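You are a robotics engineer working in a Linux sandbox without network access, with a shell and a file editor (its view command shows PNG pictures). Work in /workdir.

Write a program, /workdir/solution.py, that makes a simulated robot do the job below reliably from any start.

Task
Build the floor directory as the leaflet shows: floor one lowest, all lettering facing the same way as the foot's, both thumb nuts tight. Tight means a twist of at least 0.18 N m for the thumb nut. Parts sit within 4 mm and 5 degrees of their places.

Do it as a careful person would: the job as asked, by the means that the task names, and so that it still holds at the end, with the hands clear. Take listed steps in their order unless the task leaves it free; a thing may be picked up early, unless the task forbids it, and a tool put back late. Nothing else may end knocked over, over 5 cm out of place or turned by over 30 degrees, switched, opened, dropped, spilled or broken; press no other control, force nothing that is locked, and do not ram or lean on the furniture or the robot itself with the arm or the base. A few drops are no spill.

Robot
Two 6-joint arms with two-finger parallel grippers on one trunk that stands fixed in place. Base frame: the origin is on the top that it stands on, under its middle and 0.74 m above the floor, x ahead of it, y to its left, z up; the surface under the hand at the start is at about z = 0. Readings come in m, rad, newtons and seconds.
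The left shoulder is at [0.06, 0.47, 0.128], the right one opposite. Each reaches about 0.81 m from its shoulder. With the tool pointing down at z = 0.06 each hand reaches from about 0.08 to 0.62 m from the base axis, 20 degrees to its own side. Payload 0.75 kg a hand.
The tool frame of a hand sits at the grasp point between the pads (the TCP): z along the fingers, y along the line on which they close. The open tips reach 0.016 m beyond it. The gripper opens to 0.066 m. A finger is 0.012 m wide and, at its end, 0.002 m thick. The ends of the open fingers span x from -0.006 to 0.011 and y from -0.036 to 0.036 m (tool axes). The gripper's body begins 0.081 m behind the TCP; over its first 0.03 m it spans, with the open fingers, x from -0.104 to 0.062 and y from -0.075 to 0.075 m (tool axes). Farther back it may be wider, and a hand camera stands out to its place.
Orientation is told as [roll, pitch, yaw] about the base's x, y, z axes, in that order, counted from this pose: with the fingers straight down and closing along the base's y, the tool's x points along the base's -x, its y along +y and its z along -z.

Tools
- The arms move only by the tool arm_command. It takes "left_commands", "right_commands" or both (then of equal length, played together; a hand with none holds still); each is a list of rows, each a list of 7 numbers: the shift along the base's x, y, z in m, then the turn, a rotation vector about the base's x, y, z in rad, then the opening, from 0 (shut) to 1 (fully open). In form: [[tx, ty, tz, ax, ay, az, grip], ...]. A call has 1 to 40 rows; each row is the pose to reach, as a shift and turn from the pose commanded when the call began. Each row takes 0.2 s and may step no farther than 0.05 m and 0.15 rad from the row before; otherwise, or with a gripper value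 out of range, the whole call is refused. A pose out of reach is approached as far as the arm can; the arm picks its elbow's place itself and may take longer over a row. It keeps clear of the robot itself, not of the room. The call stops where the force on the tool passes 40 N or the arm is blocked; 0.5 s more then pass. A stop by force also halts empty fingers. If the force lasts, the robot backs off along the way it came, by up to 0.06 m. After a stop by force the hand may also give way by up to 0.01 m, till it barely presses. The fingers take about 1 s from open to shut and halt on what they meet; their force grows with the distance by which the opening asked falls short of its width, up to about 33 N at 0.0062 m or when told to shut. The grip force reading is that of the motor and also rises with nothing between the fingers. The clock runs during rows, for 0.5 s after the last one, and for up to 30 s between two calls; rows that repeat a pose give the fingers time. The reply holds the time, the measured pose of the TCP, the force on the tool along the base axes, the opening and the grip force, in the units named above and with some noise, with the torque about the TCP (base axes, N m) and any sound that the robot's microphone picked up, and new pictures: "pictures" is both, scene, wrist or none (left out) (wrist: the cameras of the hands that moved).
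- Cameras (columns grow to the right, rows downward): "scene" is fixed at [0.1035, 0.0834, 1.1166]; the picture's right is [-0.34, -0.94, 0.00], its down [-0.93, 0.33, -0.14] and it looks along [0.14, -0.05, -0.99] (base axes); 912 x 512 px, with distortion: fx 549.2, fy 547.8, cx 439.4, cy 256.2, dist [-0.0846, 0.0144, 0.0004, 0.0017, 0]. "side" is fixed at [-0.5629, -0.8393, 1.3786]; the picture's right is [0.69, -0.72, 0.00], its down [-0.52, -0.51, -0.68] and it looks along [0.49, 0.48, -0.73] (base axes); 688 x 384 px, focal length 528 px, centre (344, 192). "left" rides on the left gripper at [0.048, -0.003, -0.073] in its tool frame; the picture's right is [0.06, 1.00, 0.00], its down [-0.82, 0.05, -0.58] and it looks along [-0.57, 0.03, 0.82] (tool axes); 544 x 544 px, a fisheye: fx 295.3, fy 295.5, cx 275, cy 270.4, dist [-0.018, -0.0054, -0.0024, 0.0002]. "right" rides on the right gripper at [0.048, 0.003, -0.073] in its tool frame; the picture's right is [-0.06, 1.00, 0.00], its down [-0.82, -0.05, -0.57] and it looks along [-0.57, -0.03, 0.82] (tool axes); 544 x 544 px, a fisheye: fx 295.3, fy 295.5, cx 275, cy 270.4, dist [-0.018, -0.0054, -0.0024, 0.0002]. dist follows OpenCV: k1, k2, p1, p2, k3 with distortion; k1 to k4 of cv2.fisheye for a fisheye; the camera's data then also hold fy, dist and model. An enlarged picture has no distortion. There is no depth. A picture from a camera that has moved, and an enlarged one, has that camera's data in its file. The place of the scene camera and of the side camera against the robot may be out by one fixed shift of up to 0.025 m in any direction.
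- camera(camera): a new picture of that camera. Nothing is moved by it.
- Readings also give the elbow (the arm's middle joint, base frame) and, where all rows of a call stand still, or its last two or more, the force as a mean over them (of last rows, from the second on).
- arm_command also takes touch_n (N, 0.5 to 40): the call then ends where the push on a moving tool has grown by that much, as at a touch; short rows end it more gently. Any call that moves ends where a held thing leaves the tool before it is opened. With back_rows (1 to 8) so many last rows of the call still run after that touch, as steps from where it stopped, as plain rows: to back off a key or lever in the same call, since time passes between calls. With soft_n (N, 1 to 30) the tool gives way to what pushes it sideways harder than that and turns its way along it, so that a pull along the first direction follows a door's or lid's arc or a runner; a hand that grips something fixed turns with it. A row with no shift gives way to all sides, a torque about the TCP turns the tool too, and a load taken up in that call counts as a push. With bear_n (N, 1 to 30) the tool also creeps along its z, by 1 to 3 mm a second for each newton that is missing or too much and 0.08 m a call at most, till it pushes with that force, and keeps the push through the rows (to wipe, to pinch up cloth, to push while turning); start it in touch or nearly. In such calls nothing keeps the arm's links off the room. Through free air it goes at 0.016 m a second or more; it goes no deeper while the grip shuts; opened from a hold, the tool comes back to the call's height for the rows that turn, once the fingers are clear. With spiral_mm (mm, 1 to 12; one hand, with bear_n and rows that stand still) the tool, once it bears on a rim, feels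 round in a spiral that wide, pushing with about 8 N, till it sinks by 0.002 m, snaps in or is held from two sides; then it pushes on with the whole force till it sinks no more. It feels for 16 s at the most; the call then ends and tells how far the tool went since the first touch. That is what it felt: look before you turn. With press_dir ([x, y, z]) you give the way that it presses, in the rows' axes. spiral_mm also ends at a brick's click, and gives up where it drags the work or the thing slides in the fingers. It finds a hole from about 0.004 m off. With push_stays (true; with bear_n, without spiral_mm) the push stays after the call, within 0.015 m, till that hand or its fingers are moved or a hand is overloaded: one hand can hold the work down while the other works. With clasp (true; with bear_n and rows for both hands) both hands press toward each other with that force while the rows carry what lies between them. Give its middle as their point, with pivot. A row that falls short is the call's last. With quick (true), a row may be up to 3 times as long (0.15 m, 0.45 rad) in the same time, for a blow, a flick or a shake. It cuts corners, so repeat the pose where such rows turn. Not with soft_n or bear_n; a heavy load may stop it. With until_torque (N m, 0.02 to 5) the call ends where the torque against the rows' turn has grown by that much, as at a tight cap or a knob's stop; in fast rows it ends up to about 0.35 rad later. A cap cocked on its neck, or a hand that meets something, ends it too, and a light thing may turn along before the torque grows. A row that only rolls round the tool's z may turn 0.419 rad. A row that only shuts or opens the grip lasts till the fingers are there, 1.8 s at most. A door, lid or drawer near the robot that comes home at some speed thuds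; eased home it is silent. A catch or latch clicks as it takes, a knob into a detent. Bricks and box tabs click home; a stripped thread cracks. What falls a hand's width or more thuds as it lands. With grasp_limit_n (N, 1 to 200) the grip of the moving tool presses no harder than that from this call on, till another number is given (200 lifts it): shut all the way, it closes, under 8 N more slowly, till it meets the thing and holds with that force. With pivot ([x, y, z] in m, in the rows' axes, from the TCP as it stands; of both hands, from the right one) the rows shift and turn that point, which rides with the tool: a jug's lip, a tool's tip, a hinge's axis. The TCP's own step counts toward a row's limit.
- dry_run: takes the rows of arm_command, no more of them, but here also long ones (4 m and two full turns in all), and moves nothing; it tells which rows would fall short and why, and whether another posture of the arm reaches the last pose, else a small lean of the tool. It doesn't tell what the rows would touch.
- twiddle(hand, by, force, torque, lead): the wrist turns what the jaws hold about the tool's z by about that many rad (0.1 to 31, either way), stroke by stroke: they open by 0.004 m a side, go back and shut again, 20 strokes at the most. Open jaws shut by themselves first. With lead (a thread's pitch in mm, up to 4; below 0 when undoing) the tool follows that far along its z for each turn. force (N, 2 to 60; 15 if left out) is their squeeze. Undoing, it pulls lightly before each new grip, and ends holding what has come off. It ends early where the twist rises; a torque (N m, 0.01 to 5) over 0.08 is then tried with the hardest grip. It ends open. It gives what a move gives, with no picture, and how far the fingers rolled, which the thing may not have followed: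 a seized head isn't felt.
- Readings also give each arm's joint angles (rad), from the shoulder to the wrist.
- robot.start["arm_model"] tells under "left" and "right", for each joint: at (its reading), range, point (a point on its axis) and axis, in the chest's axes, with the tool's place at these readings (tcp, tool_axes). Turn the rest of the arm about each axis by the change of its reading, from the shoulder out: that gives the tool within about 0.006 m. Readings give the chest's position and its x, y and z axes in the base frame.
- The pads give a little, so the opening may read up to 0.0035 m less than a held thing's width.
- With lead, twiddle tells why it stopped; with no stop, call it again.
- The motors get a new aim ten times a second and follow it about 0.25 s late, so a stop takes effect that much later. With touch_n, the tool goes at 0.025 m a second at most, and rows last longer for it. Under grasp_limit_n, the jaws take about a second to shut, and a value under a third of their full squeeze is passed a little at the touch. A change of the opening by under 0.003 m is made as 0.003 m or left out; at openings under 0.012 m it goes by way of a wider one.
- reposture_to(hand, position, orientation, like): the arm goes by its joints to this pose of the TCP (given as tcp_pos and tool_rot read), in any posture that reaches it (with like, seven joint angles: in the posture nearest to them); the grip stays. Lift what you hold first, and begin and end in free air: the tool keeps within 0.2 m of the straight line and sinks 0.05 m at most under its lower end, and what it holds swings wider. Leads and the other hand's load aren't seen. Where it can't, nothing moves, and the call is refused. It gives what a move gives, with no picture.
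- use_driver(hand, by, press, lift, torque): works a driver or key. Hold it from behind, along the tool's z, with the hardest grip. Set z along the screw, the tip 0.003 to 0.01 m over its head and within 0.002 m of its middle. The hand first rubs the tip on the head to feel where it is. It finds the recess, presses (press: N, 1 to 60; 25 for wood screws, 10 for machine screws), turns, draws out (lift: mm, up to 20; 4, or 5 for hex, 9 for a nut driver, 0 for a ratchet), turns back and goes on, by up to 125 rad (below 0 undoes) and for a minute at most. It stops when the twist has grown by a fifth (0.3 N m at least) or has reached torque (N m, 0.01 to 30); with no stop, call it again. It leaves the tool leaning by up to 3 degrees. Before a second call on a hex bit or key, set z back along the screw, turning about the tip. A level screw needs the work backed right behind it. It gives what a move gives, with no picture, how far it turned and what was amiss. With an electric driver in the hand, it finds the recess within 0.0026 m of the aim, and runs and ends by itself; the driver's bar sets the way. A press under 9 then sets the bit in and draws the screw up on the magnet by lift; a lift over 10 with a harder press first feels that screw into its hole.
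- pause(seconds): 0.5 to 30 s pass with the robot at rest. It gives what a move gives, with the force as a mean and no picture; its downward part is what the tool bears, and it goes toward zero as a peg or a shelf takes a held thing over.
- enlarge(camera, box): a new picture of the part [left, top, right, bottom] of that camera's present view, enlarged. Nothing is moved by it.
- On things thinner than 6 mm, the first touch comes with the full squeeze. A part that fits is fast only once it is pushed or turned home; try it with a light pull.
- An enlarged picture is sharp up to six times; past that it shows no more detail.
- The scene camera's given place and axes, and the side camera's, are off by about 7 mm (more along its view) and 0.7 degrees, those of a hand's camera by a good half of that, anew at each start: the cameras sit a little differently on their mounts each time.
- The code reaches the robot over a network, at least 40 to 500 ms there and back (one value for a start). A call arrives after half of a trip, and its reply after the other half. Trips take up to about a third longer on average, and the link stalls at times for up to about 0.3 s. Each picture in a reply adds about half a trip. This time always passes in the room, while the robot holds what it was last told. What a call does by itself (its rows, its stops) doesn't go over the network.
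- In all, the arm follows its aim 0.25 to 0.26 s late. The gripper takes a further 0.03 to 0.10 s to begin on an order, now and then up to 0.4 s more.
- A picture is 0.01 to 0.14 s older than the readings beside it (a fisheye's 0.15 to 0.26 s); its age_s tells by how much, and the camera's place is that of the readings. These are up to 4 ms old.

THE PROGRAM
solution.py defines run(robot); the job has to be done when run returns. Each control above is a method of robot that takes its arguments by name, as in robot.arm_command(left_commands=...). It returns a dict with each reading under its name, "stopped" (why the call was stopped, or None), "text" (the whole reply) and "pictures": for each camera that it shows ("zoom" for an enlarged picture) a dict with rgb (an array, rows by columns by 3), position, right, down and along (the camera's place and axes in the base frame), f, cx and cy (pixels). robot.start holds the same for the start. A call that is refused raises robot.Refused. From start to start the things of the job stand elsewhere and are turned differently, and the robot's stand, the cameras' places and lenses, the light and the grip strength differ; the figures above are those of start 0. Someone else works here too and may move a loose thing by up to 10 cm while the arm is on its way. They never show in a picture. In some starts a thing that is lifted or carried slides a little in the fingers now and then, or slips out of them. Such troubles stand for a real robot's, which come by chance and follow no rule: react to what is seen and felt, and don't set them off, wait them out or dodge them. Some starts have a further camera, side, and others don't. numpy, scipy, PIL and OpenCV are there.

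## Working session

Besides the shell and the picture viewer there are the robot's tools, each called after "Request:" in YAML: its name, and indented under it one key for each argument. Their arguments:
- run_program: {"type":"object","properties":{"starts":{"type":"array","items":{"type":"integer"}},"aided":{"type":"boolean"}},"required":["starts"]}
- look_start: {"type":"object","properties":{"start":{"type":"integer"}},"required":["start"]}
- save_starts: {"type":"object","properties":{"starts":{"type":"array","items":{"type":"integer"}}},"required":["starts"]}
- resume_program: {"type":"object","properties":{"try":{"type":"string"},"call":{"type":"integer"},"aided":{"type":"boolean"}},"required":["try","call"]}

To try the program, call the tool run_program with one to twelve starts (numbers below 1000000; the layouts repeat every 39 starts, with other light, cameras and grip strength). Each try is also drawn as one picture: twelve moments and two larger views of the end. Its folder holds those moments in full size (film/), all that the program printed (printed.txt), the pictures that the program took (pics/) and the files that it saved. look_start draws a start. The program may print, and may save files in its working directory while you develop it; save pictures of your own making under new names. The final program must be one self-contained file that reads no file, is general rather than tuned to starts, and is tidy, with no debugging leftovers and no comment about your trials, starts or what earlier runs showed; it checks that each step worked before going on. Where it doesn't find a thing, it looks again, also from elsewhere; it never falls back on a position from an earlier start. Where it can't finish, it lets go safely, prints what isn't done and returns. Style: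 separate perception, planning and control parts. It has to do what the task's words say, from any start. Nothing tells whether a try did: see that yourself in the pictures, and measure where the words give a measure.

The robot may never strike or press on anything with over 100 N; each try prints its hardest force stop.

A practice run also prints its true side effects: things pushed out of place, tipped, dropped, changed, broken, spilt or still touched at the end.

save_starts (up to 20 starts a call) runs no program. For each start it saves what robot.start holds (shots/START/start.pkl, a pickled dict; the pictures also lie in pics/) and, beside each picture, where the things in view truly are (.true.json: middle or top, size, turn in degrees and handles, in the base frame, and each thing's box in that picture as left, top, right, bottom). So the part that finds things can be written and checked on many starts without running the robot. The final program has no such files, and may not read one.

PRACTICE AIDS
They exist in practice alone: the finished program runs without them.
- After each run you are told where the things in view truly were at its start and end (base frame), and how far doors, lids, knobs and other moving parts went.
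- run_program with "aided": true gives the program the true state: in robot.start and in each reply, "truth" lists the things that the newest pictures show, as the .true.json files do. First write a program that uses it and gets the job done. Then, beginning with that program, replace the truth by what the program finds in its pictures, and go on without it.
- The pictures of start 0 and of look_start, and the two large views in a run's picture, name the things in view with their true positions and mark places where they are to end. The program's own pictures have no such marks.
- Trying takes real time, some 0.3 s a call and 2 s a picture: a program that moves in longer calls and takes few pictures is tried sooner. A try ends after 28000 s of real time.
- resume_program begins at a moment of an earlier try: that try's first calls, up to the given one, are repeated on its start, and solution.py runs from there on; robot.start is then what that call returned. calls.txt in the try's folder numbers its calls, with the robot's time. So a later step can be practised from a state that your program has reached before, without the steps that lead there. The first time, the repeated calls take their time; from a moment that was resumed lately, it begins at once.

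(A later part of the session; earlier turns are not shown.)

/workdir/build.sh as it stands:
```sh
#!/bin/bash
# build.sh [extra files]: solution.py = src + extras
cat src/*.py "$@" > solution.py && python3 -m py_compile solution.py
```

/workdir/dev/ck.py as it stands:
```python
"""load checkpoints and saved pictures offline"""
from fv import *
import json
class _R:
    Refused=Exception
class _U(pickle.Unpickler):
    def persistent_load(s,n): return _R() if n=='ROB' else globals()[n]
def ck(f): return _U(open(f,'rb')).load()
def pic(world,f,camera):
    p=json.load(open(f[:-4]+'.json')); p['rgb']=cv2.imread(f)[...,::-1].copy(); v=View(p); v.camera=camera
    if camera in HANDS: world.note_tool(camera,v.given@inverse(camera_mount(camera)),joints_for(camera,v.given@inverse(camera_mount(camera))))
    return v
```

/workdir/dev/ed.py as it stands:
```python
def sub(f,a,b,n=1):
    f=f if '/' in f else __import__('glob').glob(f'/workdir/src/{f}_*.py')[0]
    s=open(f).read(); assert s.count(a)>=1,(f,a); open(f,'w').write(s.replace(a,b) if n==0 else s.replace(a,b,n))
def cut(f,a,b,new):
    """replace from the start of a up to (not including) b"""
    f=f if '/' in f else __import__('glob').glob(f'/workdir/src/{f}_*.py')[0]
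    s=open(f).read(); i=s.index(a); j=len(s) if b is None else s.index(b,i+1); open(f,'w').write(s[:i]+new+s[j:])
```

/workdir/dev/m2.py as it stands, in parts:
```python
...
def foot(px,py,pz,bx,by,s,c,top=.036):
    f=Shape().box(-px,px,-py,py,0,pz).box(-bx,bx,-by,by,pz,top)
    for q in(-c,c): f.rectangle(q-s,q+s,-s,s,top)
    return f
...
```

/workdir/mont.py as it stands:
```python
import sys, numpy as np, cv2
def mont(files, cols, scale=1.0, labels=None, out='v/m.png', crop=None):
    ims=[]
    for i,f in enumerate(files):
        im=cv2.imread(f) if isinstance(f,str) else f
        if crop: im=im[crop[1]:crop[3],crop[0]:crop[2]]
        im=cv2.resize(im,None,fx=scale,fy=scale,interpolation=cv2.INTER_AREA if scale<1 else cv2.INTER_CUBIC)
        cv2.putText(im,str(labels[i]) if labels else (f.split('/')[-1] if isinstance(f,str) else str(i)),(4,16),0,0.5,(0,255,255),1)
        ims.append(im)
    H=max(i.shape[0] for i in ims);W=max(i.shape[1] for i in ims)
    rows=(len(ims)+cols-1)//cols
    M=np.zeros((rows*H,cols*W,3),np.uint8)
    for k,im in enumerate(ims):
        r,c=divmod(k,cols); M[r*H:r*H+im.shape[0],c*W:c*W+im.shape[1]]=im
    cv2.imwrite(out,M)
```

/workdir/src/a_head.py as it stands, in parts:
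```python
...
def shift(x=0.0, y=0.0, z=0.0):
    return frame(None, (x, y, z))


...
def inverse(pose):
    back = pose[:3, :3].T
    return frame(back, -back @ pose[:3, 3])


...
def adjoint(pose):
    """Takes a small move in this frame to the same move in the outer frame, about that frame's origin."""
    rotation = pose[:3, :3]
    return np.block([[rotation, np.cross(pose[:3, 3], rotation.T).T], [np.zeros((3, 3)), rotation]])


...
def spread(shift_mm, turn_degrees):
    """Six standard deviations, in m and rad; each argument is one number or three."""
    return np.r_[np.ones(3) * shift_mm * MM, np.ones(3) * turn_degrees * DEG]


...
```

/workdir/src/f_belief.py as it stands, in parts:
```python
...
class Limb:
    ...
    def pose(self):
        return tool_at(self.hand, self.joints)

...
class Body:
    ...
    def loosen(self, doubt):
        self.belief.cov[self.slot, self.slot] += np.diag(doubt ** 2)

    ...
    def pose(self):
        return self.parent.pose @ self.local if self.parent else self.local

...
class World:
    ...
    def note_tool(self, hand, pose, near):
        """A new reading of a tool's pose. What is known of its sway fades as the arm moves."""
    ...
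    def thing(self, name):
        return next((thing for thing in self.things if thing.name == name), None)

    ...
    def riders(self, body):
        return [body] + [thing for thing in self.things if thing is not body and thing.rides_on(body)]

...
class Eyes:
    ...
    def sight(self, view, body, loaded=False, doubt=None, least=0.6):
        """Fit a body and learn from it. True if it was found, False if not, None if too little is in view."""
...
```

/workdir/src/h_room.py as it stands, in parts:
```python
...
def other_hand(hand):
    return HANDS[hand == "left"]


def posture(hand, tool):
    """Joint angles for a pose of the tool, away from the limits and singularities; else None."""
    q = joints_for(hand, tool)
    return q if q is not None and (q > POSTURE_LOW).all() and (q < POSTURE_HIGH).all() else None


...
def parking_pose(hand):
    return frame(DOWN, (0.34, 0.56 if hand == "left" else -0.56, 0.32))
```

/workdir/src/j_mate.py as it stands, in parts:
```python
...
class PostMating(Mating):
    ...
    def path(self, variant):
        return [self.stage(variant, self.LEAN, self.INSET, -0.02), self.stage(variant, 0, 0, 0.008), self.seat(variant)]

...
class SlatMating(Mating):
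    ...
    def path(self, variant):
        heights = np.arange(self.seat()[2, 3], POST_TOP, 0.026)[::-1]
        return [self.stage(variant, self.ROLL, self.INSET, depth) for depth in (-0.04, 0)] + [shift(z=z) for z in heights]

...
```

```bash
cd /workdir; awk '($1>=612 && $1<=628) || ($1>=765 && $1<=810)' runs/033_start108/log.txt | grep -v "CHECKPOINT\|TEXT" | cut -c1-150; cat src/k_control.py
```

```text
 612  966.0   fit left  rail        n=397 m=0.90 |x|=2.3 [ 1.2  1.5 -0. ] [-0.   0.1 -0.5]
 612  966.0   fit left  first post  n=118 m=0.97 |x|=0.6 [0. 0. 0.] [ 0.1  0.  -0.2]
 612  966.0   fit left  first nut   n= 97 m=0.90 |x|=2.2 [-0.5  1.3  0.1] [ 0.1  0.  -0. ]
 612  966.0  measured [107.4  -0.  229.6] [ -0.5  -0.1 150. ] sd [ 0.4  0.5  0.2  6.2  5.9 11.7] None
 615  970.5  hold [ 1.  -0.3 12.1] height -0.2 tilt 0.8 force 200 [ 328.5 -228.1  240.7]
 616  972.1 STOP arm_command stopped in row 3 (right hand): the torque grew by the amount asked; the commanded pose is now the measured one 
 616  972.1 TROUBLE stopped in row 3 (right hand): the torque grew by the amount asked; the commanded pose is now the measured one ['fit', 'work', 're
 617  972.9  roll 0.04 q6 -2.126 lag 0.012 twist 0.13 gap 24.0 [ 328.7 -228.6  240.8] []
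 618  973.6  roll 0.04 q6 -2.097 lag 0.018 twist 0.25 gap 24.0 [ 328.7 -228.6  240.8] []
 619  974.4  roll 0.04 q6 -2.067 lag 0.022 twist 0.23 gap 24.0 [ 328.7 -228.5  240.8] []
 620  975.2  roll 0.04 q6 -2.031 lag 0.022 twist 0.26 gap 24.0 [ 328.6 -228.5  240.8] []
 621  976.0  roll 0.04 q6 -1.997 lag 0.022 twist 0.31 gap 24.0 [ 328.6 -228.5  240.9] []
 622  976.8  roll 0.04 q6 -1.965 lag 0.025 twist 0.29 gap 24.0 [ 328.4 -228.4  240.9] []
 623  977.6  roll 0.04 q6 -1.933 lag 0.028 twist 0.31 gap 24.0 [ 328.4 -228.4  240.9] []
 624  978.4  roll 0.04 q6 -1.901 lag 0.031 twist 0.38 gap 24.0 [ 328.2 -228.2  240.9] []
 625  979.2  roll 0.04 q6 -1.866 lag 0.031 twist 0.39 gap 24.0 [ 328.2 -228.2  240.9] []
 628  981.4   fit left  foot        n=  0 m=0.00 |x|=0.0 [0. 0. 0.] [0. 0. 0.]
 628  981.4   fit left  first nut   n= 35 m=0.94 |x|=0.5 [-0.3  0.3 -0. ] [ 0.1 -0.  -0. ]
 628  981.4 STEP second nut
 628  981.4 TROUBLE the second nut is not where it should be ['_run_module_as_main', '_run_code', '<module>', 'run', 'work', 'persist', 'fit']
 628  981.4 RECOVER ['second nut']
 765 1188.8   fit left  rail        n=181 m=0.86 |x|=1.7 [-0.1 -1.1  0. ] [-0.  -0.1 -0.4]
 765 1188.8   fit left  second post n=137 m=0.97 |x|=1.6 [ 1.   0.6 -0.7] [ 0.   0.  -0.1]
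 765 1188.8   fit left  second nut  n=104 m=0.90 |x|=0.9 [-0.7  0.7  0.2] [-0.1  0.  -0. ]
 765 1188.8  measured [-107.8   -0.1  230.4] [-0.2  0.3 30. ] sd [ 0.4  0.4  0.2  6.   6.  11.7] None
 772 1199.2  hold [ 0.4  0.3 12.9] height 0.3 tilt 14.7 force 12 [330.8 -12.  242.1]
 773 1200.5 STOP arm_command stopped in row 3 (right hand): the torque grew by the amount asked; the commanded pose is now the measured one 
 773 1200.5 TROUBLE stopped in row 3 (right hand): the torque grew by the amount asked; the commanded pose is now the measured one ['fit', 'work', 're
 777 1204.7  roll 1.57 q6 -0.624 lag 0.013 twist -0.00 gap 37.8 [328.8 -16.  259.4] []
 778 1204.7   fit right rail        n=281 m=0.57 |x|=1.5 [-1.8 -0.6  0.7] [-0.   0.   0.3]
 778 1204.7   fit right foot        n=409 m=0.59 |x|=1.8 [ 0.2 -0.8  2.3] [-0.   0.   0.4]
 778 1204.7   fit right foot        n=309 m=0.88 |x|=2.6 [-0.6 -9.9  2.2] [ 0.1  0.2 -4.4]
 778 1204.7   CATCHUP foot True
 778 1204.7   fit right rail        n=212 m=0.84 |x|=1.8 [-1.1 -0.   0.9] [-0.  -0.   0.1]
 778 1204.7   fit right second post n=  0 m=0.00 |x|=0.0 [0. 0. 0.] [0. 0. 0.]
 778 1204.7   fit right second nut  n= 76 m=0.89 |x|=1.2 [ 1.  -0.3  0.6] [ 0.   0.1 -0. ]
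 779 1204.7   fit left  rail        n=155 m=0.59 |x|=1.7 [ 0.5  0.5 -0.5] [-0.1  0.3  0.3]
 779 1204.7   fit left  foot        n=741 m=0.54 |x|=4.8 [-0.7  5.1  0.1] [0.2 0.1 1.4]
 779 1204.7   fit left  foot        n=772 m=0.91 |x|=2.6 [-1.8  9.8  0.1] [0.4 0.2 3.7]
 779 1204.7   CATCHUP foot True
 779 1204.7   fit left  rail        n=178 m=0.87 |x|=1.0 [-0.  -0.3  0.4] [0.  0.  0.1]
 779 1204.7   fit left  second post n=135 m=0.97 |x|=1.3 [ 1.   0.1 -0.5] [ 0.   0.1 -0.1]
 779 1204.7   fit left  second nut  n=103 m=0.93 |x|=1.1 [-0.8  0.2  0.1] [0.1 0.  0. ]
 779 1204.7  measured [-107.6   -0.1  230.4] [-0.2  0.4 30. ] sd [ 0.4  0.4  0.2  5.8  5.9 12.2] None
 785 1213.8  hold [ 0.7  0.3 12.8] height 0.2 tilt 14.8 force 200 [330.  -11.3 241.9]
 786 1214.8 STOP arm_command stopped in row 2 (right hand): the torque grew by the amount asked; the commanded pose is now the measured one 
 786 1214.8 TROUBLE stopped in row 2 (right hand): the torque grew by the amount asked; the commanded pose is now the measured one ['fit', 'work', 're
 787 1215.6  roll 0.04 q6 -0.587 lag 0.040 twist 0.24 gap 26.4 [328.4 -10.9 242.2] []
 788 1216.4  roll 0.04 q6 -0.561 lag 0.049 twist 0.40 gap 26.4 [328.  -10.9 242.4] []
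 789 1217.4  roll 0.04 q6 -0.521 lag 0.044 twist 0.28 gap 26.4 [327.8 -11.1 242.5] []
 790 1218.2  roll 0.04 q6 -0.486 lag 0.045 twist 0.32 gap 26.4 [327.6 -11.2 242.5] []
 791 1219.0  roll 0.04 q6 -0.452 lag 0.045 twist 0.26 gap 26.4 [327.6 -11.3 242.6] []
 792 1219.8  roll 0.04 q6 -0.415 lag 0.044 twist 0.29 gap 26.4 [327.4 -11.4 242.8] []
 793 1220.6  roll 0.04 q6 -0.375 lag 0.038 twist 0.21 gap 26.4 [327.6 -11.4 242.8] []
 794 1221.4  roll 0.04 q6 -0.336 lag 0.034 twist 0.23 gap 26.4 [328.  -11.1 242.8] []
 795 1222.2  roll 0.04 q6 -0.302 lag 0.035 twist 0.20 gap 26.2 [328.2 -11.1 242.8] []
 796 1223.0  roll 0.04 q6 -0.270 lag 0.038 twist 0.20 gap 26.0 [327.9 -11.3 242.9] []
 797 1223.8  roll 0.04 q6 -0.225 lag 0.028 twist 0.14 gap 26.0 [327.7 -11.4 242.9] []
 798 1224.6  roll 0.04 q6 -0.189 lag 0.027 twist 0.14 gap 25.8 [327.8 -11.4 243. ] []
 799 1225.4  roll 0.04 q6 -0.150 lag 0.023 twist 0.07 gap 25.6 [328.2 -11.2 243. ] []
 800 1226.3  roll 0.04 q6 -0.115 lag 0.024 twist 0.05 gap 25.4 [327.9 -11.4 243.1] []
 801 1227.1  roll 0.04 q6 -0.078 lag 0.021 twist -0.02 gap 25.2 [328.  -11.5 243. ] []
 802 1227.9  roll 0.04 q6 -0.047 lag 0.025 twist 0.00 gap 24.8 [328.2 -11.5 242.9] []
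 803 1228.7  roll 0.04 q6 -0.004 lag 0.017 twist 0.02 gap 24.4 [328.5 -12.  243.2] []
 804 1229.5  roll 0.04 q6 0.016 lag 0.032 twist 0.19 gap 24.2 [328.4 -12.  243.3] []
 805 1230.3  roll 0.04 q6 0.042 lag 0.041 twist 0.28 gap 24.0 [328.5 -12.  243.4] []
 806 1231.1  roll 0.04 q6 0.075 lag 0.044 twist 0.41 gap 24.0 [328.5 -12.  243.4] []
 807 1231.9  roll 0.04 q6 0.105 lag 0.048 twist 0.45 gap 24.0 [328.9 -12.  243.4] []
 810 1234.1   fit left  foot        n= 50 m=0.92 |x|=0.4 [-0.3  0.3 -0.2] [ 0.  0. -0.]
 810 1234.1   fit left  second nut  n= 47 m=0.94 |x|=0.2 [-0.   0.1 -0.1] [ 0.1  0.1 -0. ]
 810 1234.1 STEP plate
 810 1234.1 CLOSE_ON left plate pad[-11.4   0.   33. ] z[0.67, 0.0, -0.74] x[0.7, -0.0, 0.7]
# ======================================================================================================
# Control
# ======================================================================================================

class Stopped(Trouble):
    """The robot ended a move early."""


class Arm:
    """Moves one arm along true joint angles. The commands lead each joint by its sag and its friction,
    which depend on the side toward which it last moved and are learnt from where it comes to rest."""

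    PLAY = np.array([2, 4, 4, 2, 3, 3]) * 0.001

    def __init__(self, robot, world, hand):
        self.robot, self.world, self.hand = robot, world, hand
        self.limb, self.tool = world.limbs[hand], world.tools[hand]
        self.aim, self.aim_known, self.opening = read_pose(robot.start, hand), False, OPENING
        self.side, self.bias, self.reply = np.zeros(6), np.zeros((2, 6)), robot.start

    def call(self, control, **arguments):
        """Gives why the robot ended the call early, if it did; the commanded pose is then no longer known."""
        self.reply = getattr(self.robot, control)(**arguments)
        self.world.note(self.reply)
        stop = self.reply["stopped"] or ("a row fell short" if "out of reach" in self.reply["text"] else None)
        if stop:
            self.aim, self.aim_known = read_pose(self.reply, self.hand), False
        return stop

    def regain_aim(self):
        """In free air: make the commanded pose known again."""
        if not self.aim_known:
            aim = tool_at(self.hand, self.limb.read + self.lead(self.limb.joints))
            angles = Rotation.from_matrix(aim[:3, :3] @ DOWN).as_euler("xyz")
            try:
                self.aim, self.aim_known, before = aim, True, self.aim
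                self.call("reposture_to", hand=self.hand, position=aim[:3, 3].tolist(), orientation=angles.tolist())
            except self.robot.Refused:
                self.aim, self.aim_known = before, False

    def lead(self, q):
        tool, points, _ = arm_chain(self.hand, q)
        lever = norm((tool[:3, 3] - 0.1 * tool[:3, 2] - points[1])[:2])
        back = np.array([-3, -10 - 60 * lever, -15, -2.5, -4, -4]) * 0.001 + self.bias[0]
        forth = np.array([3, 0, -1, 2.5, 4, 4]) * 0.001 + self.bias[1]
        return back + (forth - back) * (self.side + 1) / 2

    def paced(self, path, pace):
        """The path's joint angles row by row, slower at both ends."""
        dense = np.vstack([path[:1]] + [np.linspace(a, b, 2 + int(norm(b - a) / 0.05))[1:] for a, b in zip(path, path[1:])])
        tools = [tool_at(self.hand, q) for q in dense]
        steps = np.array([difference(b, a) for a, b in zip(tools, tools[1:])])
        rows = np.maximum(np.linalg.norm(steps[:, :3], axis=1) / 0.04, np.linalg.norm(steps[:, 3:], axis=1) / 0.13)
        clock = np.r_[0, np.cumsum(rows / pace + 1e-9)]
        ticks = np.cumsum(np.r_[0.5, np.ones(max(int(np.ceil(clock[-1] - 1)), 0)), 0.5])
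        return np.array([np.interp(ticks * clock[-1] / ticks[-1], clock, joint) for joint in dense.T]).T

    def follow(self, path, pace=1.0, free=True, rest=2):
        """Move from the present joint angles along these. Only moves in free air teach the leads."""
        aims, last = [], self.limb.joints
        for q in self.paced([last] + list(path), pace):
            self.side, last = np.clip(self.side + (q - last) / self.PLAY, -1, 1), q
            aims.append(tool_at(self.hand, q - self.limb.offset + self.lead(q)))
        self.send(aims + aims[-1:] * rest)
        if free and rest:
            error = np.clip(last - self.limb.joints, -0.012, 0.012)
            self.bias = np.clip(self.bias + 0.6 * error * np.maximum(np.outer((-1, 1), self.side), 0), -0.03, 0.03)
            self.aim_known &= norm(self.miss(tool_at(self.hand, last), TIP)) < 0.008

    def send(self, aims, largest_turn=0.147, **options):
        rows = [self.aim]
        for aim in aims:
            last, step = rows[-1], difference(aim, rows[-1])
            count = 1 + int(max(norm(step[:3]) / 0.049, norm(step[3:]) / largest_turn))
            rows += [displaced(last, step * k / count) for k in range(1, count + 1)]
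        first = 1
        while first < len(rows):
            moves = [difference(aim, self.aim) for aim in rows[first:first + 40]]
            count = next((k for k, move in enumerate(moves) if norm(move[3:]) > 2.9), len(moves))
            first, self.aim = first + count, rows[first + count - 1]
            commands = [move.tolist() + [self.opening / OPENING] for move in moves[:count]]
            stop = self.call("arm_command", **{self.hand + "_commands": commands}, **options)
            if stop:
                raise Stopped(stop)

    def roll(self, angle, step, **options):
        """Turn the last joint alone, by this much a row."""
        count = int(np.ceil(abs(angle) / step))
        self.side[5] = np.clip(self.side[5] + angle / self.PLAY[5], -1, 1)
        self.send([self.aim @ frame(rot_z(angle * k / count)) for k in range(1, count + 1)], 0.41, **options)

    def twist(self):
        """The torque that opposes a forward roll."""
        return -float(read_pose(self.reply, self.hand)[:3, 2] @ self.reply[self.hand + "_wrist_torque"])

    def joints_at(self, tool):
        q = joints_for(self.hand, tool @ inverse(self.tool.local), self.limb.joints)
        if q is None or (q - self.limb.offset < JOINT_LOW).any() or (q - self.limb.offset > JOINT_HIGH).any():
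            raise NoWay(f"out of the {self.hand} arm's reach")
        return q

    def line(self, *tools, pace=0.5, free=True, rest=2):
        """Move the tool in straight lines through these true poses."""
        path = []
        for a, b in zip((self.tool.pose,) + tools, tools):
            count = 1 + int(norm(difference(b, a) * (1, 1, 1, 0.2, 0.2, 0.2)) / 0.01)
            path += [self.joints_at(between(a, b, k / count)) for k in range(1, count + 1)]
        self.follow(path, pace, free, rest)

    def miss(self, tool, points):
        """How far points that ride with the tool lie from where they would at this pose of it."""
        return apply(self.tool.pose, points) - apply(tool, points)

    def settle(self, tool, points, across=0.001, height=0.002, tries=4):
        """Move to a pose until points that ride with the tool are there, in plan and in height."""
        for _ in range(tries):
            self.regain_aim()
            self.line(tool)
            miss = self.miss(tool, points)
            if np.linalg.norm(miss[:, :2], axis=1).max() < across and np.abs(miss[:, 2]).max() < height:
                return True
        return False

    def grip(self, opening, force=200):
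        self.opening = float(np.clip(opening, 0, OPENING))
        self.send([self.aim], grasp_limit_n=force)
```

```bash
cd /workdir; cat src/f_belief.py; sed -n 60,175p src/j_mate.py
```

```text
# ======================================================================================================
# Perception: what is believed about arms, cameras and things
# ======================================================================================================

class Belief:
    """One covariance over the errors of all poses; every fitted picture corrects all that it bears on."""

    def __init__(self):
        self.cov, self.members = np.zeros((0, 0)), []

    def enrol(self, member):
        self.members.append(member)
        self.cov = np.pad(self.cov, (0, 6))
        return slice(len(self.cov) - 6, len(self.cov))

    def fade(self, slot, keep, doubt):
        """Keep a share of what is known about six errors and fill up with fresh doubt."""
        self.cov[slot] *= keep
        self.cov[:, slot] *= keep
        self.cov[slot, slot] += (1 - keep ** 2) * np.diag(doubt ** 2)

    def relation(self, body, other):
        """How the errors move a body against another one, as a small move in the body's frame."""
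        return adjoint(inverse(body.pose)) @ (body.slope() - other.slope())

    def worst(self, body, other, point):
        """The largest doubt about a point of a body against another body, as a vector in the base frame."""
        slope = adjoint(shift(*-np.asarray(point)))[:3] @ self.relation(body, other)
        values, vectors = np.linalg.eigh(slope @ self.cov @ slope.T)
        return body.pose[:3, :3] @ vectors[:, -1] * np.sqrt(values[-1])

    def learn(self, fit, slope, noise):
        back = np.linalg.inv(fit.root)
        slope, noise, sharpness = back @ slope, back @ noise @ back.T, np.linalg.inv(fit.cov)
        news = sharpness - np.eye(6)
        gain = self.cov @ slope.T @ np.linalg.inv(np.eye(6) + news @ (slope @ self.cov @ slope.T + noise))
        change = gain @ sharpness @ fit.x
        self.cov = self.cov - gain @ news @ slope @ self.cov
        self.cov = (self.cov + self.cov.T) / 2
        for number, member in enumerate(self.members):
            member.absorb(change[6 * number:6 * number + 6])


class Limb:
    """An arm's joints: the motors' readings and their constant offsets."""

    def __init__(self, belief, hand):
        self.belief, self.hand, self.parent = belief, hand, None
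        self.slot, self.read, self.offset, self.gap = belief.enrol(self), None, np.zeros(6), OPENING
        belief.fade(self.slot, 0, np.array([0.8, 0.9, 0.9, 2.3, 1.8, 1.8]) * DEG)

    @property
    def joints(self):
        return self.read + self.offset

    @property
    def pose(self):
        return tool_at(self.hand, self.joints)

    def slope(self):
        _, points, axes = arm_chain(self.hand, self.joints)
        slope = np.zeros((6, len(self.belief.cov)))
        slope[:, self.slot] = np.hstack([np.cross(points, axes), axes]).T
        return slope

    def absorb(self, change):
        self.offset = self.offset + change


class Body:
    """A thing, a camera or a tool. It sits on a parent, or on the table if that is None."""

    def __init__(self, belief, name, shape, parent, local, doubt):
        self.belief, self.name, self.shape, self.slot = belief, name, shape, belief.enrol(self)
        self.attach(parent, local, doubt)

    def attach(self, parent, local, doubt, pivot=np.eye(4)):
        """The doubt is about small moves of the frame pivot, which is given in the body's frame."""
        self.parent, self.local, self.pivot = parent, local, pivot
        self.belief.fade(self.slot, 0, doubt)

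    def attachment(self):
        """What attach needs to put the body back as it is now."""
        return self.parent, self.local, np.sqrt(self.belief.cov.diagonal()[self.slot]), self.pivot

    def loosen(self, doubt):
        self.belief.cov[self.slot, self.slot] += np.diag(doubt ** 2)

    def reframe(self, turned):
        """The body lies as before, but its own frame is found to be turned against the one assumed."""
        self.local, self.pivot = self.local @ turned, inverse(turned) @ self.pivot

    @property
    def pose(self):
        return self.parent.pose @ self.local if self.parent else self.local

    def rides_on(self, other):
        return self is other or isinstance(self.parent, Body) and self.parent.rides_on(other)

    def base(self):
        """The thing, on the table or in a hand, that this one rides on."""
        return self.parent.base() if self.parent and self.parent.shape else self

    def slope(self):
        slope = self.parent.slope() if self.parent else np.zeros((6, len(self.belief.cov)))
        slope[:, self.slot] += adjoint(self.pose @ self.pivot)
        return slope

    def absorb(self, change):
        self.local = self.local @ self.pivot @ small_move(change) @ inverse(self.pivot)


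class World:
    """The believed state of the workplace."""

    SWAY = spread(0.7, 0.15)

    def __init__(self, start):
        self.belief, self.things = Belief(), []
        self.limbs = {hand: Limb(self.belief, hand) for hand in HANDS}
        self.tools, self.cameras = {}, {}
        for hand, limb in self.limbs.items():
            self.tools[hand] = Body(self.belief, hand + " tool", None, limb, np.eye(4), self.SWAY)
        for name, picture in start["pictures"].items():
            if name in HANDS:
                place = self.tools[name], camera_mount(name), spread((2.5, 2.5, 5), 0.3)
            else:
                place = None, View(picture).given, spread((13, 13, 16), 0.5)
            self.cameras[name] = Body(self.belief, name, None, *place)
        self.note(start)

    def note(self, reply):
        for hand, limb in self.limbs.items():
            if hand + "_tcp_pos" in reply:
                motors = np.delete(reply[hand + "_joint angles"], 2) * JOINT_SIGN[hand]
                self.note_tool(hand, read_pose(reply, hand), motors)
                limb.gap = reply[hand + "_finger_gap"]

    def note_tool(self, hand, pose, near):
        """A new reading of a tool's pose. What is known of its sway fades as the arm moves."""
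        limb, tool = self.limbs[hand], self.tools[hand]
        read = joints_for(hand, pose, near)
        read = near if read is None or np.abs(read - near).max() > 0.2 else read
        keep = 0.0 if limb.read is None else 0.98 * np.exp(-norm(read - limb.read))
        limb.read, tool.local = read, between(np.eye(4), tool.local, keep)
        self.belief.fade(tool.slot, keep, self.SWAY)

    @contextlib.contextmanager
    def supposing(self, hand, joints):
        """The world as it would be with an arm at other joint angles."""
        limb = self.limbs[hand]
        read, limb.read = limb.read, joints - limb.offset
        yield
        limb.read = read

    def add(self, name, shape, parent, local, doubt):
        self.things.append(Body(self.belief, name, shape, parent, local, doubt))
        return self.things[-1]

    def thing(self, name):
        return next((thing for thing in self.things if thing.name == name), None)

    def load(self, hand):
        return next((thing for thing in self.things if thing.parent is self.tools[hand]), None)

    def standing(self):
        return [thing for thing in self.things if not thing.parent]

    def riders(self, body):
        return [body] + [thing for thing in self.things if thing is not body and thing.rides_on(body)]

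    def loaded_shape(self, body):
        """A body's shape together with all that sits firmly on it; the posts lean loosely in their holder."""
        shape, back = Shape(), inverse(body.pose)
        for thing in [body] if body.shape is HOLDER else self.riders(body):
            shape.add(thing.shape, back @ thing.pose)
        return shape

    def sunk(self, points, skip):
        """How deep points lie in the table or in the things other than skip."""
        blocks = [(inverse(t.pose @ pose), half) for t in self.things if t is not skip for pose, half in t.shape.blocks]
        return np.max([(half - np.abs(apply(back, points))).min(-1) for back, half in blocks] + [-points[..., 2]], axis=0)

    def arm_balls(self, hand, joints=None, gap=None):
        limb = self.limbs[hand]
        tool, points, _ = arm_chain(hand, limb.joints if joints is None else joints)
        return np.vstack([moved_balls(tool, hand_balls(limb.gap if gap is None else gap)), link_balls(points)])

    def screen(self, camera, skip):
        """A test of which points, in a camera's frame, lie behind the arms or behind things not in skip."""
        pose = self.cameras[camera].pose
        shapes = [(thing.shape, thing.pose, -0.0002) for thing in self.things if thing not in skip]
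        shapes += [(finger_shape(round(self.limbs[h].gap, 3)), self.tools[h].pose, 0.0008) for h in HANDS]
        balls = np.vstack([self.arm_balls(h)[FINGERS + len(HAND_BALLS) * (h == camera):] for h in HANDS])
        shapes = [(shape, inverse(where) @ pose, grow) for shape, where, grow in shapes]

        def hidden(points):
            behind = balls_hide(balls, pose[:3, 3], apply(pose, points))
            for shape, back, grow in shapes:
                behind |= shape.hides(back[:3, 3], apply(back, points), grow)
            return behind

        return hidden


def read_pose(reply, hand):
    roll, pitch, yaw = reply[hand + "_tool_rot"]
    return frame(rot_z(yaw) @ rot_y(pitch) @ rot_x(roll) @ DOWN, reply[hand + "_tcp_pos"])


class Eyes:
    """Takes pictures and corrects the world's belief by them."""

    NUDGED, SLIPPED = spread((7, 7, 0), (0, 0, 2)), spread((6, 0.3, 6), (3, 8, 1))
    SLACK = {None: SLIPPED, HOLDER: spread(0, (3.5, 3.5, 0)), RACK: spread((10, 0, 0), (3, 0, 0))}

    def __init__(self, robot, world):
        self.robot, self.world, self.belief = robot, world, world.belief
        self.whole = {name: View(picture) for name, picture in robot.start["pictures"].items()}

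    def picture(self, camera, points=None):
        """A new picture; enlarged round the given points, where that pays."""
        box = None if points is None else self._box(camera, points)
        if box is None:
            view = View(self.robot.camera(camera=camera)["pictures"][camera])
        else:
            view = View(self.robot.enlarge(camera=camera, box=box)["pictures"]["zoom"])
        view.camera = camera
        if camera in HANDS:
            self.world.note_tool(camera, view.given @ inverse(camera_mount(camera)), self.world.limbs[camera].read)
        return view

    def _box(self, camera, points):
        whole = self.whole[camera]
        pixels = whole.project(apply(inverse(self.world.cameras[camera].pose), points))
        pixels = np.clip(pixels, 0, whole.size)
        share = max(((np.ptp(pixels, axis=0) + 30) / whole.size).max(), 0.2)
        if share > 0.6:
            return None
        half = share * whole.size / 2
        middle = np.clip((pixels.min(0) + pixels.max(0)) / 2, half, whole.size - half)
        return [int(side) for side in np.r_[middle - half, middle + half]]

    def shown(self, camera, points, skip=()):
        """Which points of the base frame a camera should see."""
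        seen = apply(inverse(self.world.cameras[camera].pose), points)
        return self.whole[camera].shows(seen, 10) & ~self.world.screen(camera, skip)(seen)

    def noise(self, seen):
        """Covariance of what a fit gets wrong however well it matches, for a pose in the camera's frame."""
        ray = np.r_[inverse(seen)[:3, 3], 0, 0, 0]
        return np.diag(spread(0.15, 0.08) ** 2) + 0.002 ** 2 * np.outer(ray, ray)

    def fit(self, view, body, loaded=False, doubt=None, guess=np.eye(4)):
        """Fit a body, alone or with what sits on it, without learning from it."""
        camera = self.world.cameras[view.camera]
        seen = inverse(camera.pose) @ body.pose @ guess
        slope = self.belief.relation(body, camera)
        doubt = 1.5 * slope @ self.belief.cov @ slope.T + 4 * self.noise(seen) if doubt is None else np.diag(doubt ** 2)
        skip, shape = (self.world.riders(body), self.world.loaded_shape(body)) if loaded else ([body], body.shape)
        return Fit(view, shape, seen, doubt, self.world.screen(view.camera, skip))

    def sight(self, view, body, loaded=False, doubt=None, least=0.6):
        """Fit a body and learn from it. True if it was found, False if not, None if too little is in view."""
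        fit = self.fit(view, body, loaded, doubt)
        if fit.count < 14:
            return None
        if fit.match < 0.75 and doubt is None and any(self.catch_up(view, b) for b in dict.fromkeys((body.base(), body))):
            fit = self.fit(view, body, loaded)
        if fit.match < least:
            return False
        self.learn(view, body, fit)
        return True

    def catch_up(self, view, body):
        """Follow a body that has shifted, on the table, on its support or in the fingers, farther than was reckoned with."""
        slack = self.SLACK.get(body.parent.shape) if body.parent else self.NUDGED
        if slack is None:
            return False
        narrow, cov = self.fit(view, body, loaded=True), self.belief.cov.copy()
        body.loosen(slack)
        wide = self.fit(view, body, loaded=True)
        if wide.count > 25 and wide.match > max(0.72, narrow.match + 0.1):
            self.learn(view, body, wide)
            return True
        self.belief.cov = cov
        return False

    def likeliest(self, view, body, guesses):
        """Which of these moves of a body, in its own frame, agrees best with a picture."""
        fits = [self.fit(view, body, guess=guess) for guess in guesses]
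        return guesses[int(np.argmax([fit.score - 0.5 * fit.count for fit in fits]))]

    def learn(self, view, body, fit):
        noise = self.noise(fit.pose) + np.diag((0.03 * fit.root @ fit.x) ** 2)
        if body.shape in BOARDS and abs(unit(inverse(fit.pose)[:3, 3])[1]) < 0.15:
            # Seen edge-on, the lower edges of a board are easily mistaken.
            about_top = adjoint(shift(z=2 * body.shape.blocks[0][1][2])) * spread((3, 0, 5), (4, 4, 0))
            noise += about_top @ about_top.T
        self.belief.learn(fit, self.belief.relation(body, self.world.cameras[view.camera]), noise)

    def sight_fingers(self, view):
        """Finds where a hand's camera sits against its own fingers."""
        tool, camera = self.world.tools[view.camera], self.world.cameras[view.camera]
        slope, seen = self.belief.relation(tool, camera), inverse(camera.local)
        doubt = 1.5 * slope @ self.belief.cov @ slope.T + self.noise(seen)
        fit = Fit(view, finger_shape(round(self.world.limbs[view.camera].gap, 4)), seen, doubt, spacing=4)
        if fit.match > 0.7:
            self.learn(view, tool, fit)
        return fit.match > 0.7


    def anchor(self, variant):
        return self.foot.pose

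    def seat(self, variant):
        return flat_pose(variant[0] * SOCKET_X, 0, np.pi * (variant[0] > 0), SOCKET_FLOOR)

    def stage(self, variant, lean, inset, depth):
        corner = variant[1]
        upright = self.seat(variant) @ shift(*corner * (SOCKET_HALF - POST_HALF - inset) + (FOOT_TOP - SOCKET_FLOOR - depth) * EZ)
        return pivoted(upright, POST_HALF * corner, lean * np.cross(EZ, corner))

    def path(self, variant):
        return [self.stage(variant, self.LEAN, self.INSET, -0.02), self.stage(variant, 0, 0, 0.008), self.seat(variant)]

    def unfit(self, grasp):
        return 0.0 if apply(grasp.pose, PAD)[2] > 0.17 else np.inf


class SlatMating(Mating):
    """A slat is rolled so that its lower edge finds the grooves, rolled back, and lowered onto the stack."""

    ROLL, INSET, LEAST = 33 * DEG, 0.0033, 0.003

    def __init__(self, world, thing, floor):
        super().__init__(world, thing)
        self.floor, self.variants = floor, [-1, 1]

    def seat(self, variant=None):
        return shift(z=FOOT_TOP + self.floor * SLAT_HEIGHT)

    def stage(self, side, roll, inset, depth):
        upright = shift(0, side * (GROOVE_HALF - THICKNESS / 2 - inset), POST_TOP - depth)
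        return pivoted(upright, side * THICKNESS / 2 * EY, -side * roll * EX)

    def path(self, variant):
        heights = np.arange(self.seat()[2, 3], POST_TOP, 0.026)[::-1]
        return [self.stage(variant, self.ROLL, self.INSET, depth) for depth in (-0.04, 0)] + [shift(z=z) for z in heights]

    def retreat(self, tool):
        return raised(tool, POST_TOP + 0.045 - tool[2, 3])

    def unfit(self, grasp):
        pad = apply(grasp.pose, PAD)
        return (pad[0] / 0.03) ** 2 if grasp.width == THICKNESS and grasp.pose[2, 2] < 0 and abs(pad[0]) < 0.06 else np.inf


class RailMating(Mating):
    variants = [0, np.pi]

    def seat(self, variant):
        return flat_pose(0, 0, variant, POST_TOP)

    def path(self, variant):
        return [raised(self.seat(variant), 0.045), self.seat(variant)]

    def unfit(self, grasp):
        pad = apply(grasp.pose, PAD)
        return (pad[0] / 0.04) ** 2 if grasp.pose[2, 2] < -0.7 and abs(pad[0]) < 0.07 else np.inf


class NutMating(Mating):
    def __init__(self, world, thing, sides):
        super().__init__(world, thing)
        self.variants = [(side, yaw) for side in sides for yaw in np.arange(0, 2 * np.pi, np.pi / 6)]

    def post(self, variant):
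        return self.posts()[variant[0] > 0]

    def anchor(self, variant):
        top = apply(self.post(variant).local, (POST_LENGTH + 0.02) * EZ)
        return self.foot.pose @ shift(*top - (variant[0] * SOCKET_X, 0, POST_TOP + 0.02))

    def seat(self, variant):
        return flat_pose(variant[0] * SOCKET_X, 0, variant[1], POST_TOP + RAIL_THICKNESS)

    def entered(self, variant):
        return raised(super().entered(variant), THREAD_LENGTH)

    def path(self, variant):
        seat = self.seat(variant)
        return [raised(seat, 0.028), seat @ flat_pose(0, 0, 0.5, 0.012), seat @ flat_pose(0, 0, -0.5, 0.012), seat]

    def retreat(self, tool):
        return backed(tool, 0.03)

    def unfit(self, grasp):
        lean = np.arccos(-grasp.pose[2, 2].clip(-1, 1))
        return (lean / (4 * DEG)) ** 2 if lean < 18 * DEG else np.inf


class PlateMating(Mating):
    """The plate leans so that one corner dips into the rail's slot, like a post."""

    ROLL, PITCH = 20 * DEG, 3 * DEG
    variants = [np.array([u, v, 0]) for u in (-1, 1) for v in (-1, 1)]

    def anchor(self, variant):
        rail = self.world.thing("rail").local
        return self.foot.pose @ flat_pose(*rail[:2, 3], np.arctan(rail[1, 0] / rail[0, 0]), rail[2, 3] - POST_TOP)

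    def seat(self, variant=None):
        return shift(z=POST_TOP + RAIL_THICKNESS)

    def stage(self, corner, share, inset, depth):
        upright = shift(*corner * (0.001 - np.asarray(inset)) + (POST_TOP + RAIL_HEIGHT - depth) * EZ)
        lean = share * np.array([-corner[1] * self.ROLL, corner[0] * self.PITCH, 0])
        return pivoted(upright, corner * (PLATE_HALF, THICKNESS / 2, 0), lean)

    def path(self, variant):
        return [self.stage(variant, 1, 0.004, -0.02), self.seat()]

    def unfit(self, grasp):
        pad = apply(grasp.pose, PAD)
        return (pad[0] / 0.04) ** 2 if grasp.width == THICKNESS and grasp.pose[2, 2] < 0 else np.inf
```

```bash
cd /workdir; python3 - <<'E'
import sys; sys.path.insert(0,'dev')
from ed import *
sub('f','''    def relation(self, body, other):''','''    def loosen_together(self, bodies, move):
        """Add the doubt that bodies have all made one small move, given in the base frame, or its opposite."""
        errors = np.zeros(len(self.cov))
        for body in bodies:
            errors[body.slot] = adjoint(inverse(body.pose @ body.pivot)) @ move
        self.cov += np.outer(errors, errors)

    def relation(self, body, other):''')
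E
./build.sh; for s in 108 111 113 195 196 198; do ls runs/033_start$s/pics | grep png | tail -3 | tr '\n' ' '; ls runs/033_start$s | grep ck_ | tail -2| tr '\n' ' '; echo; done; cat dev/fv.py | head -30; awk '$1>=842' runs/033_start108/log.txt | grep -v FINAL | cut -c1-120 | head -60
```

```text
894_right.png 898_left.png 901_right.png ck_0842_1286.0.pkl ck_0850_1312.5.pkl 
873_right.png 879_left.png 882_right.png ck_0816_1634.9.pkl ck_0826_1669.1.pkl 
882_right.png 886_left.png 889_right.png ck_0825_1588.1.pkl ck_0833_1617.2.pkl 
813_right.png 817_left.png 820_right.png ck_0762_1189.3.pkl ck_0770_1216.7.pkl 
766_right.png 770_left.png 773_right.png ck_0719_1152.4.pkl ck_0727_1180.2.pkl 
879_right.png 883_left.png 886_right.png ck_0823_1489.6.pkl ck_0831_1518.7.pkl 
import sys,glob,pickle,os,time
sys.path[:0]=['/workdir','/workdir/dev']
from mont import mont
def load(run,k=0): return pickle.load(open(sorted(glob.glob(f'/workdir/runs/{run:03d}_*'))[k]+'/data.pkl','rb'))
for f in sorted(glob.glob('/workdir/src/*.py')): exec(compile(open(f).read(),f,'exec'))
np.set_printoptions(precision=4,suppress=True,linewidth=170)
L=pickle.load(open('/workdir/layouts.pkl','rb'))
def canvas(view,scale=1,gamma=0.8):
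    im=(255*(view.rgb[...,::-1]/255)**gamma).astype(np.uint8); return cv2.resize(im,None,fx=scale,fy=scale,interpolation=cv2.INTER_CUBIC)
def dots(im,px,scale,color,r=12):
    for u in (px+.5)*scale-.5: cv2.circle(im,(int(u[0]*16),int(u[1]*16)),r,color,-1,cv2.LINE_AA,4)
def overlay(world,view,scale=1):
    im=canvas(view,scale); back=inverse(world.cameras[view.camera].pose)
    for t in world.things:
        dots(im,Fit.outline(view,t.shape,back@t.pose,world.screen(view.camera,[t]),5)[1],scale,(0,255,0))
    return im
 842 1286.0   fit right foot        n=  0 m=0.00 |x|=0.0 [0. 0. 0.] [0. 0. 0.]
 842 1286.0   fit right plate       n= 53 m=0.83 |x|=1.0 [ 0.5 -0.6  0.5] [ 0.7 -0.  -0. ]
 842 1286.0 CHECKPOINT after plate real 2087
 842 1286.0 STEP last look
 843 1291.2  travel left [339.4 561.2 322.1] err [ 0.6 -1.2 -2.1]
 844 1296.0  travel right [ 339.4 -559.6  320.7] err [ 0.6 -0.4 -0.7]
 845 1300.2  travel left [331.5  70.7 334. ] err [ 0.2 -1.8 -3.7]
 846 1300.2   fit left  foot        n=160 m=0.88 |x|=1.5 [ 0.3  2.  -0.3] [ 0.2  0.  -0.1]
 846 1300.2   fit left  blue        n=  0 m=0.00 |x|=0.0 [0. 0. 0.] [0. 0. 0.]
 846 1300.2   fit left  orange      n=  0 m=0.00 |x|=0.0 [0. 0. 0.] [0. 0. 0.]
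 846 1300.2   fit left  green       n=  0 m=0.00 |x|=0.0 [0. 0. 0.] [0. 0. 0.]
 846 1300.2   fit left  grey        n=  0 m=0.00 |x|=0.0 [0. 0. 0.] [0. 0. 0.]
 846 1300.2   fit left  red         n=  0 m=0.00 |x|=0.0 [0. 0. 0.] [0. 0. 0.]
 846 1300.2   fit left  purple      n=  0 m=0.00 |x|=0.0 [0. 0. 0.] [0. 0. 0.]
 846 1300.2   fit left  yellow      n=  0 m=0.00 |x|=0.0 [0. 0. 0.] [0. 0. 0.]
 846 1300.2   fit left  plate       n= 44 m=0.95 |x|=1.3 [-0.2 -1.4 -0. ] [ 1.5 -0.   0. ]
 846 1300.2   fit left  rail        n=114 m=0.84 |x|=2.9 [-0.1 -1.9 -0.3] [ 0.2 -0.   0. ]
 846 1300.2   fit left  first nut   n= 13 m=0.31 |x|=0.1 [-0.   0.  -0.1] [ 0. -0. -0.]
 846 1300.2   fit left  second nut  n= 44 m=0.91 |x|=0.8 [-0.2 -0.3  0.2] [ 0. -0.  0.]
 846 1300.2   fit left  first post  n=  0 m=0.00 |x|=0.0 [0. 0. 0.] [0. 0. 0.]
 846 1300.2   fit left  second post n= 42 m=0.98 |x|=0.7 [-0.1  0.4  0.1] [ 0. -0. -0.]
 847 1304.6  travel left [341.  560.4 320.1] err [-1.  -0.4 -0.1]
 848 1308.3  travel right [ 218.7 -315.   278.1] err [ 1.   0.8 -2. ]
 849 1308.3   fit right foot        n=185 m=0.81 |x|=1.6 [ 0.9 -0.4 -2.2] [-0.1 -0.1 -0.2]
 849 1308.3   fit right blue        n= 42 m=0.95 |x|=0.7 [-0.1 -0.2 -0.5] [ 0.2  0.1 -0.1]
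 849 1308.3   fit right orange      n= 43 m=0.91 |x|=0.4 [0.  0.1 0.2] [-0.2  0.  -0. ]
 849 1308.3   fit right green       n= 43 m=0.93 |x|=0.3 [-0.1  0.  -0.1] [ 0.2  0.  -0. ]
 849 1308.3   fit right grey        n= 20 m=0.95 |x|=0.9 [-0.1 -0.2 -0.6] [ 0.  0. -0.]
 849 1308.3   fit right red         n= 21 m=0.76 |x|=0.4 [-0.   0.3  0.1] [ 0.1  0.  -0.1]
 849 1308.3   fit right purple      n= 30 m=0.93 |x|=0.8 [-0.1 -0.2 -0.5] [ 0.1  0.1 -0.1]
 849 1308.3   fit right yellow      n= 42 m=0.90 |x|=0.5 [0.1 0.1 0.2] [-0.4  0.  -0. ]
 849 1308.3   fit right plate       n= 53 m=0.87 |x|=0.7 [-0.3 -0.7  0.3] [-0.2 -0.  -0. ]
 849 1308.3   fit right rail        n=138 m=0.80 |x|=1.4 [-1.1  0.1 -0.6] [ 0.  -0.1 -0. ]
 849 1308.3   fit right first nut   n= 36 m=0.81 |x|=1.2 [ 0.4  0.7 -0.1] [-0. -0. -0.]
 849 1308.3   fit right second nut  n= 16 m=0.69 |x|=0.3 [-0.   0.2 -0.2] [-0. -0. -0.]
 849 1308.3   fit right foot        n=819 m=0.83 |x|=2.2 [-0.3  0.7 -0.5] [ 0.1 -0.2 -0.4]
 849 1308.3   fit right foot        n=823 m=0.83 |x|=1.0 [-0.1  0.9 -0.4] [ 0.1 -0.2 -0.6]
 849 1308.3   CATCHUP foot False
 849 1308.3   CATCHUP second nut False
 849 1308.3   fit right first post  n= 95 m=0.77 |x|=1.3 [0.4 0.2 0. ] [-0.1  0.1 -0. ]
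 849 1308.3   fit right second post n= 52 m=0.81 |x|=1.4 [ 0.2  0.8 -0.3] [-0.1 -0.  -0.1]
 850 1312.5  travel right [ 338.6 -561.3  322.7] err [ 1.4  1.3 -2.7]
 850 1312.5 CHECKPOINT after last look real 2118
 850 1312.5 END real 2118
```

```bash
cd /workdir/dev; cat > l1.py <<'E'
from ck import *
for s,true in ((108,-3.5),(111,1),(113,-1),(195,0),(196,0),(198,-2)):
    d=f'/workdir/runs/033_start{s}/'; P=sorted(glob.glob(d+'pics/*.png'))[-2:]
    for mode in ('each','loaded'):
        J=ck(sorted(glob.glob(d+'ck_*'))[-2]); w=J.world; e=J.crew.eyes; foot=w.thing('foot'); parts=w.riders(foot)[1:]
        w.belief.loosen_together(parts,adjoint(foot.pose@shift(z=.02))@spread(0,(.7,0,0))); foot.loosen(spread((1.5,1.5,0),(0,0,.4)))
        out=[]
        for f in P:
            cam=f.split('_')[-1][:-4]; o=other_hand(cam); w.note_tool(o,parking_pose(o),posture(o,parking_pose(o)))
            v=pic(w,f,cam)
            for t in [foot]+(parts if mode=='each' else [w.thing(n) for n in ('first post','second post','rail')]): e.sight(v,t)
            r=w.thing('rail'); Jm=w.belief.relation(r,foot); out.append((round(r.local[1,3]*1e3,1),round(np.sqrt((Jm@w.belief.cov@Jm.T)[1,1])*1e3,2)))
        print(s,true,mode,np.array(out).tolist())
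E
python3 l1.py
```

```text
108 -3.5 each [[-3.1, 0.63], [-2.9, 0.5]]
108 -3.5 loaded [[-3.1, 0.65], [-3.0, 0.52]]
111 1 each [[1.2, 0.68], [1.3, 0.53]]
111 1 loaded [[0.9, 0.71], [0.9, 0.56]]
113 -1 each [[0.4, 0.68], [0.5, 0.52]]
113 -1 loaded [[0.0, 0.73], [0.3, 0.56]]
195 0 each [[0.2, 0.67], [0.7, 0.51]]
195 0 loaded [[-0.0, 0.73], [0.6, 0.54]]
196 0 each [[1.5, 0.68], [1.3, 0.52]]
196 0 loaded [[1.6, 0.73], [1.2, 0.54]]
198 -2 each [[-1.7, 0.62], [-1.8, 0.5]]
198 -2 loaded [[-1.6, 0.65], [-1.6, 0.53]]
```

```bash
cd /workdir; sed -n 1,58p src/j_mate.py; sed -n 60,130p src/h_room.py
```

```text
# ======================================================================================================
# Planning: the matings
# ======================================================================================================

class Mating:
    """How a part goes to its place. A variant is one way to do it; path(variant) gives the part's poses from
    the hover to the seat in the foot's frame, and unfit(grasp) the hardship of doing it with a grasp."""

    RETREAT, LEAST = 0.05, 0.002

    def __init__(self, world, thing):
        self.world, self.thing, self.foot = world, thing, world.thing("foot")

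    def built(self):
        return self.world.riders(self.foot)

    def posts(self):
        return sorted((thing for thing in self.built() if thing.shape is POST), key=lambda post: post.local[0, 3])

    def anchor(self, variant):
        """The foot's frame, shifted and turned to fit the tops of the posts, which have some play."""
        tops = [apply(post.local, POST_LENGTH * EZ) for post in self.posts()]
        (x, y, z), (dx, dy, _) = (tops[0] + tops[1]) / 2, tops[1] - tops[0]
        return self.foot.pose @ flat_pose(x, y, np.arctan2(dy, dx), z - POST_TOP)

    def entered(self, variant):
        """The part's pose on the foot once it is in and let go."""
        return inverse(self.foot.pose) @ self.anchor(variant) @ self.seat(variant)

    def tools(self, variant, grasp):
        anchor = self.anchor(variant)
        tools = [anchor @ pose @ grasp.pose for pose in self.path(variant)]
        return tools + [self.retreat(tools[-1])]

    def retreat(self, tool):
        return backed(tool, self.RETREAT)

    def options(self, hand, grasps):
        """For each grasp, the least hardship of the mating, and the variant that has it."""
        rooms = functools.lru_cache(None)(
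            lambda width: Room(self.world, hand, open_gap(width), self.built(), [self.thing], alone=True))
        options = []
        for grasp in grasps:
            unfit = self.unfit(grasp)
            costs = [unfit + rooms(grasp.width).cost(self.tools(variant, grasp), self.LEAST) if unfit < np.inf else unfit
                     for variant in self.variants]
            options.append((min(costs), self.variants[int(np.argmin(costs))]))
        return options


class PostMating(Mating):
    """A post leans so that one corner dips into the socket, is pushed into the socket's corner, and rises upright."""

    LEAN, INSET = 13 * DEG, 0.005

    def __init__(self, world, thing, sides):
        super().__init__(world, thing)
        self.variants = [(side, np.array([u, v, 0])) for side in sides for u in (-1, 1) for v in (-1, 1)]
    return (np.linalg.norm(these[:, None, :3] - those[:, :3], axis=-1) - these[:, 3:] - those[:, 3]).min()


class Room:
    """What one arm has to keep clear of. The fingers may come near the things in touching, and the table,
    unless touching is None; the things in without are left out; so is the other arm if alone."""

    def __init__(self, world, hand, gap=None, touching=None, without=(), alone=False):
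        self.hand, other, load = hand, other_hand(hand), world.load(hand)
        self.balls = hand_balls(world.limbs[hand].gap if gap is None else gap)
        self.touching = touching is not None
        if load and load not in without and not self.touching:
            self.balls = np.vstack([self.balls, moved_balls(load.local, bulk_balls(load.shape))])
        things = [t for t in world.things if t is not load and t not in without and not (alone and t is world.load(other))]
        blocks = [(t.pose @ pose, half, t in (touching or ())) for t in things for pose, half in t.shape.blocks]
        blocks += [(pose, half, False) for pose, half in FIXTURES + PLINTHS]
        backs = np.array([inverse(pose) for pose, _, _ in blocks])
        self.turns, self.shifts = backs[:, :3, :3].reshape(-1, 3).T, backs[:, :3, 3].ravel()
        self.halves = np.array([half for _, half, _ in blocks]).ravel()
        self.excused = np.zeros((len(self.balls) + 9, len(blocks)))
        self.excused[:FINGERS] = [1 if near else 0.005 * self.touching for _, _, near in blocks]
        self.excused[-3:, -len(PLINTHS):] = 1
        self.root, self.offset = moved_balls(shift(*SHOULDER[hand]), GUARDED_ROOT), world.limbs[hand].offset
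        self.others = None if alone else world.arm_balls(other)

    def apart(self, balls):
        outside = np.maximum(np.abs(balls[:, :3] @ self.turns + self.shifts) - self.halves, 0)
        return np.sqrt((outside ** 2).reshape(len(balls), -1, 3).sum(-1)) - balls[:, 3:]

    def spare(self, shape, pose):
        """The room round a thing that is held at this pose."""
        balls = moved_balls(pose, bulk_balls(shape))
        return min(self.apart(balls).min(), (balls[:, 2] - balls[:, 3]).min())

    def clearance(self, q):
        tool, points, _ = arm_chain(self.hand, q)
        links, hand = link_balls(points), moved_balls(tool, self.balls)
        balls = np.vstack([hand, links[:9]])
        apart = self.apart(balls) + self.excused
        low = balls[FINGERS * self.touching:]
        guarded = moved_balls(tool_at(self.hand, q - self.offset), GUARDED_HAND)
        least = min(apart.min(), (low[:, 2] - low[:, 3]).min(), ball_gap(hand, links[7:]), ball_gap(guarded, self.root))
        return least if self.others is None else min(least, ball_gap(balls, self.others))

    def cost(self, tools, least):
        """The hardship of holding the tool at all these poses; infinite if one is out of reach or too tight."""
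        postures = list(itertools.takewhile(lambda q: q is not None, (posture(self.hand, tool) for tool in tools)))
        if len(postures) < len(tools) or np.abs(np.diff(postures, axis=0)).max(initial=0) > 1.5:
            return np.inf
        tightest = np.inf
        for q in postures:
            tightest = min(tightest, self.clearance(q))
            if tightest < least:
                return np.inf
        return max(strain(q) for q in postures) + (0.012 / (tightest + 0.002)) ** 2


class Route:
    """A way through joint space that keeps a margin, which shrinks near ends that lie in tight places."""

    MARGIN, LEVERS = 0.03, np.array([0.55, 0.55, 0.45, 0.3, 0.3, 0.15])

    def __init__(self, room, start, goal):
        self.room, self.start, self.goal = room, start, goal
        self.ends = [(q, room.clearance(q) - 0.004) for q in (start, goal)]

    def length(self, a, b):
        return np.linalg.norm((b - a) * self.LEVERS, axis=-1)

    def slack(self, q):
        return self.room.clearance(q) - min(self.MARGIN, *(near + 0.12 * self.length(q, end) for end, near in self.ends))
```

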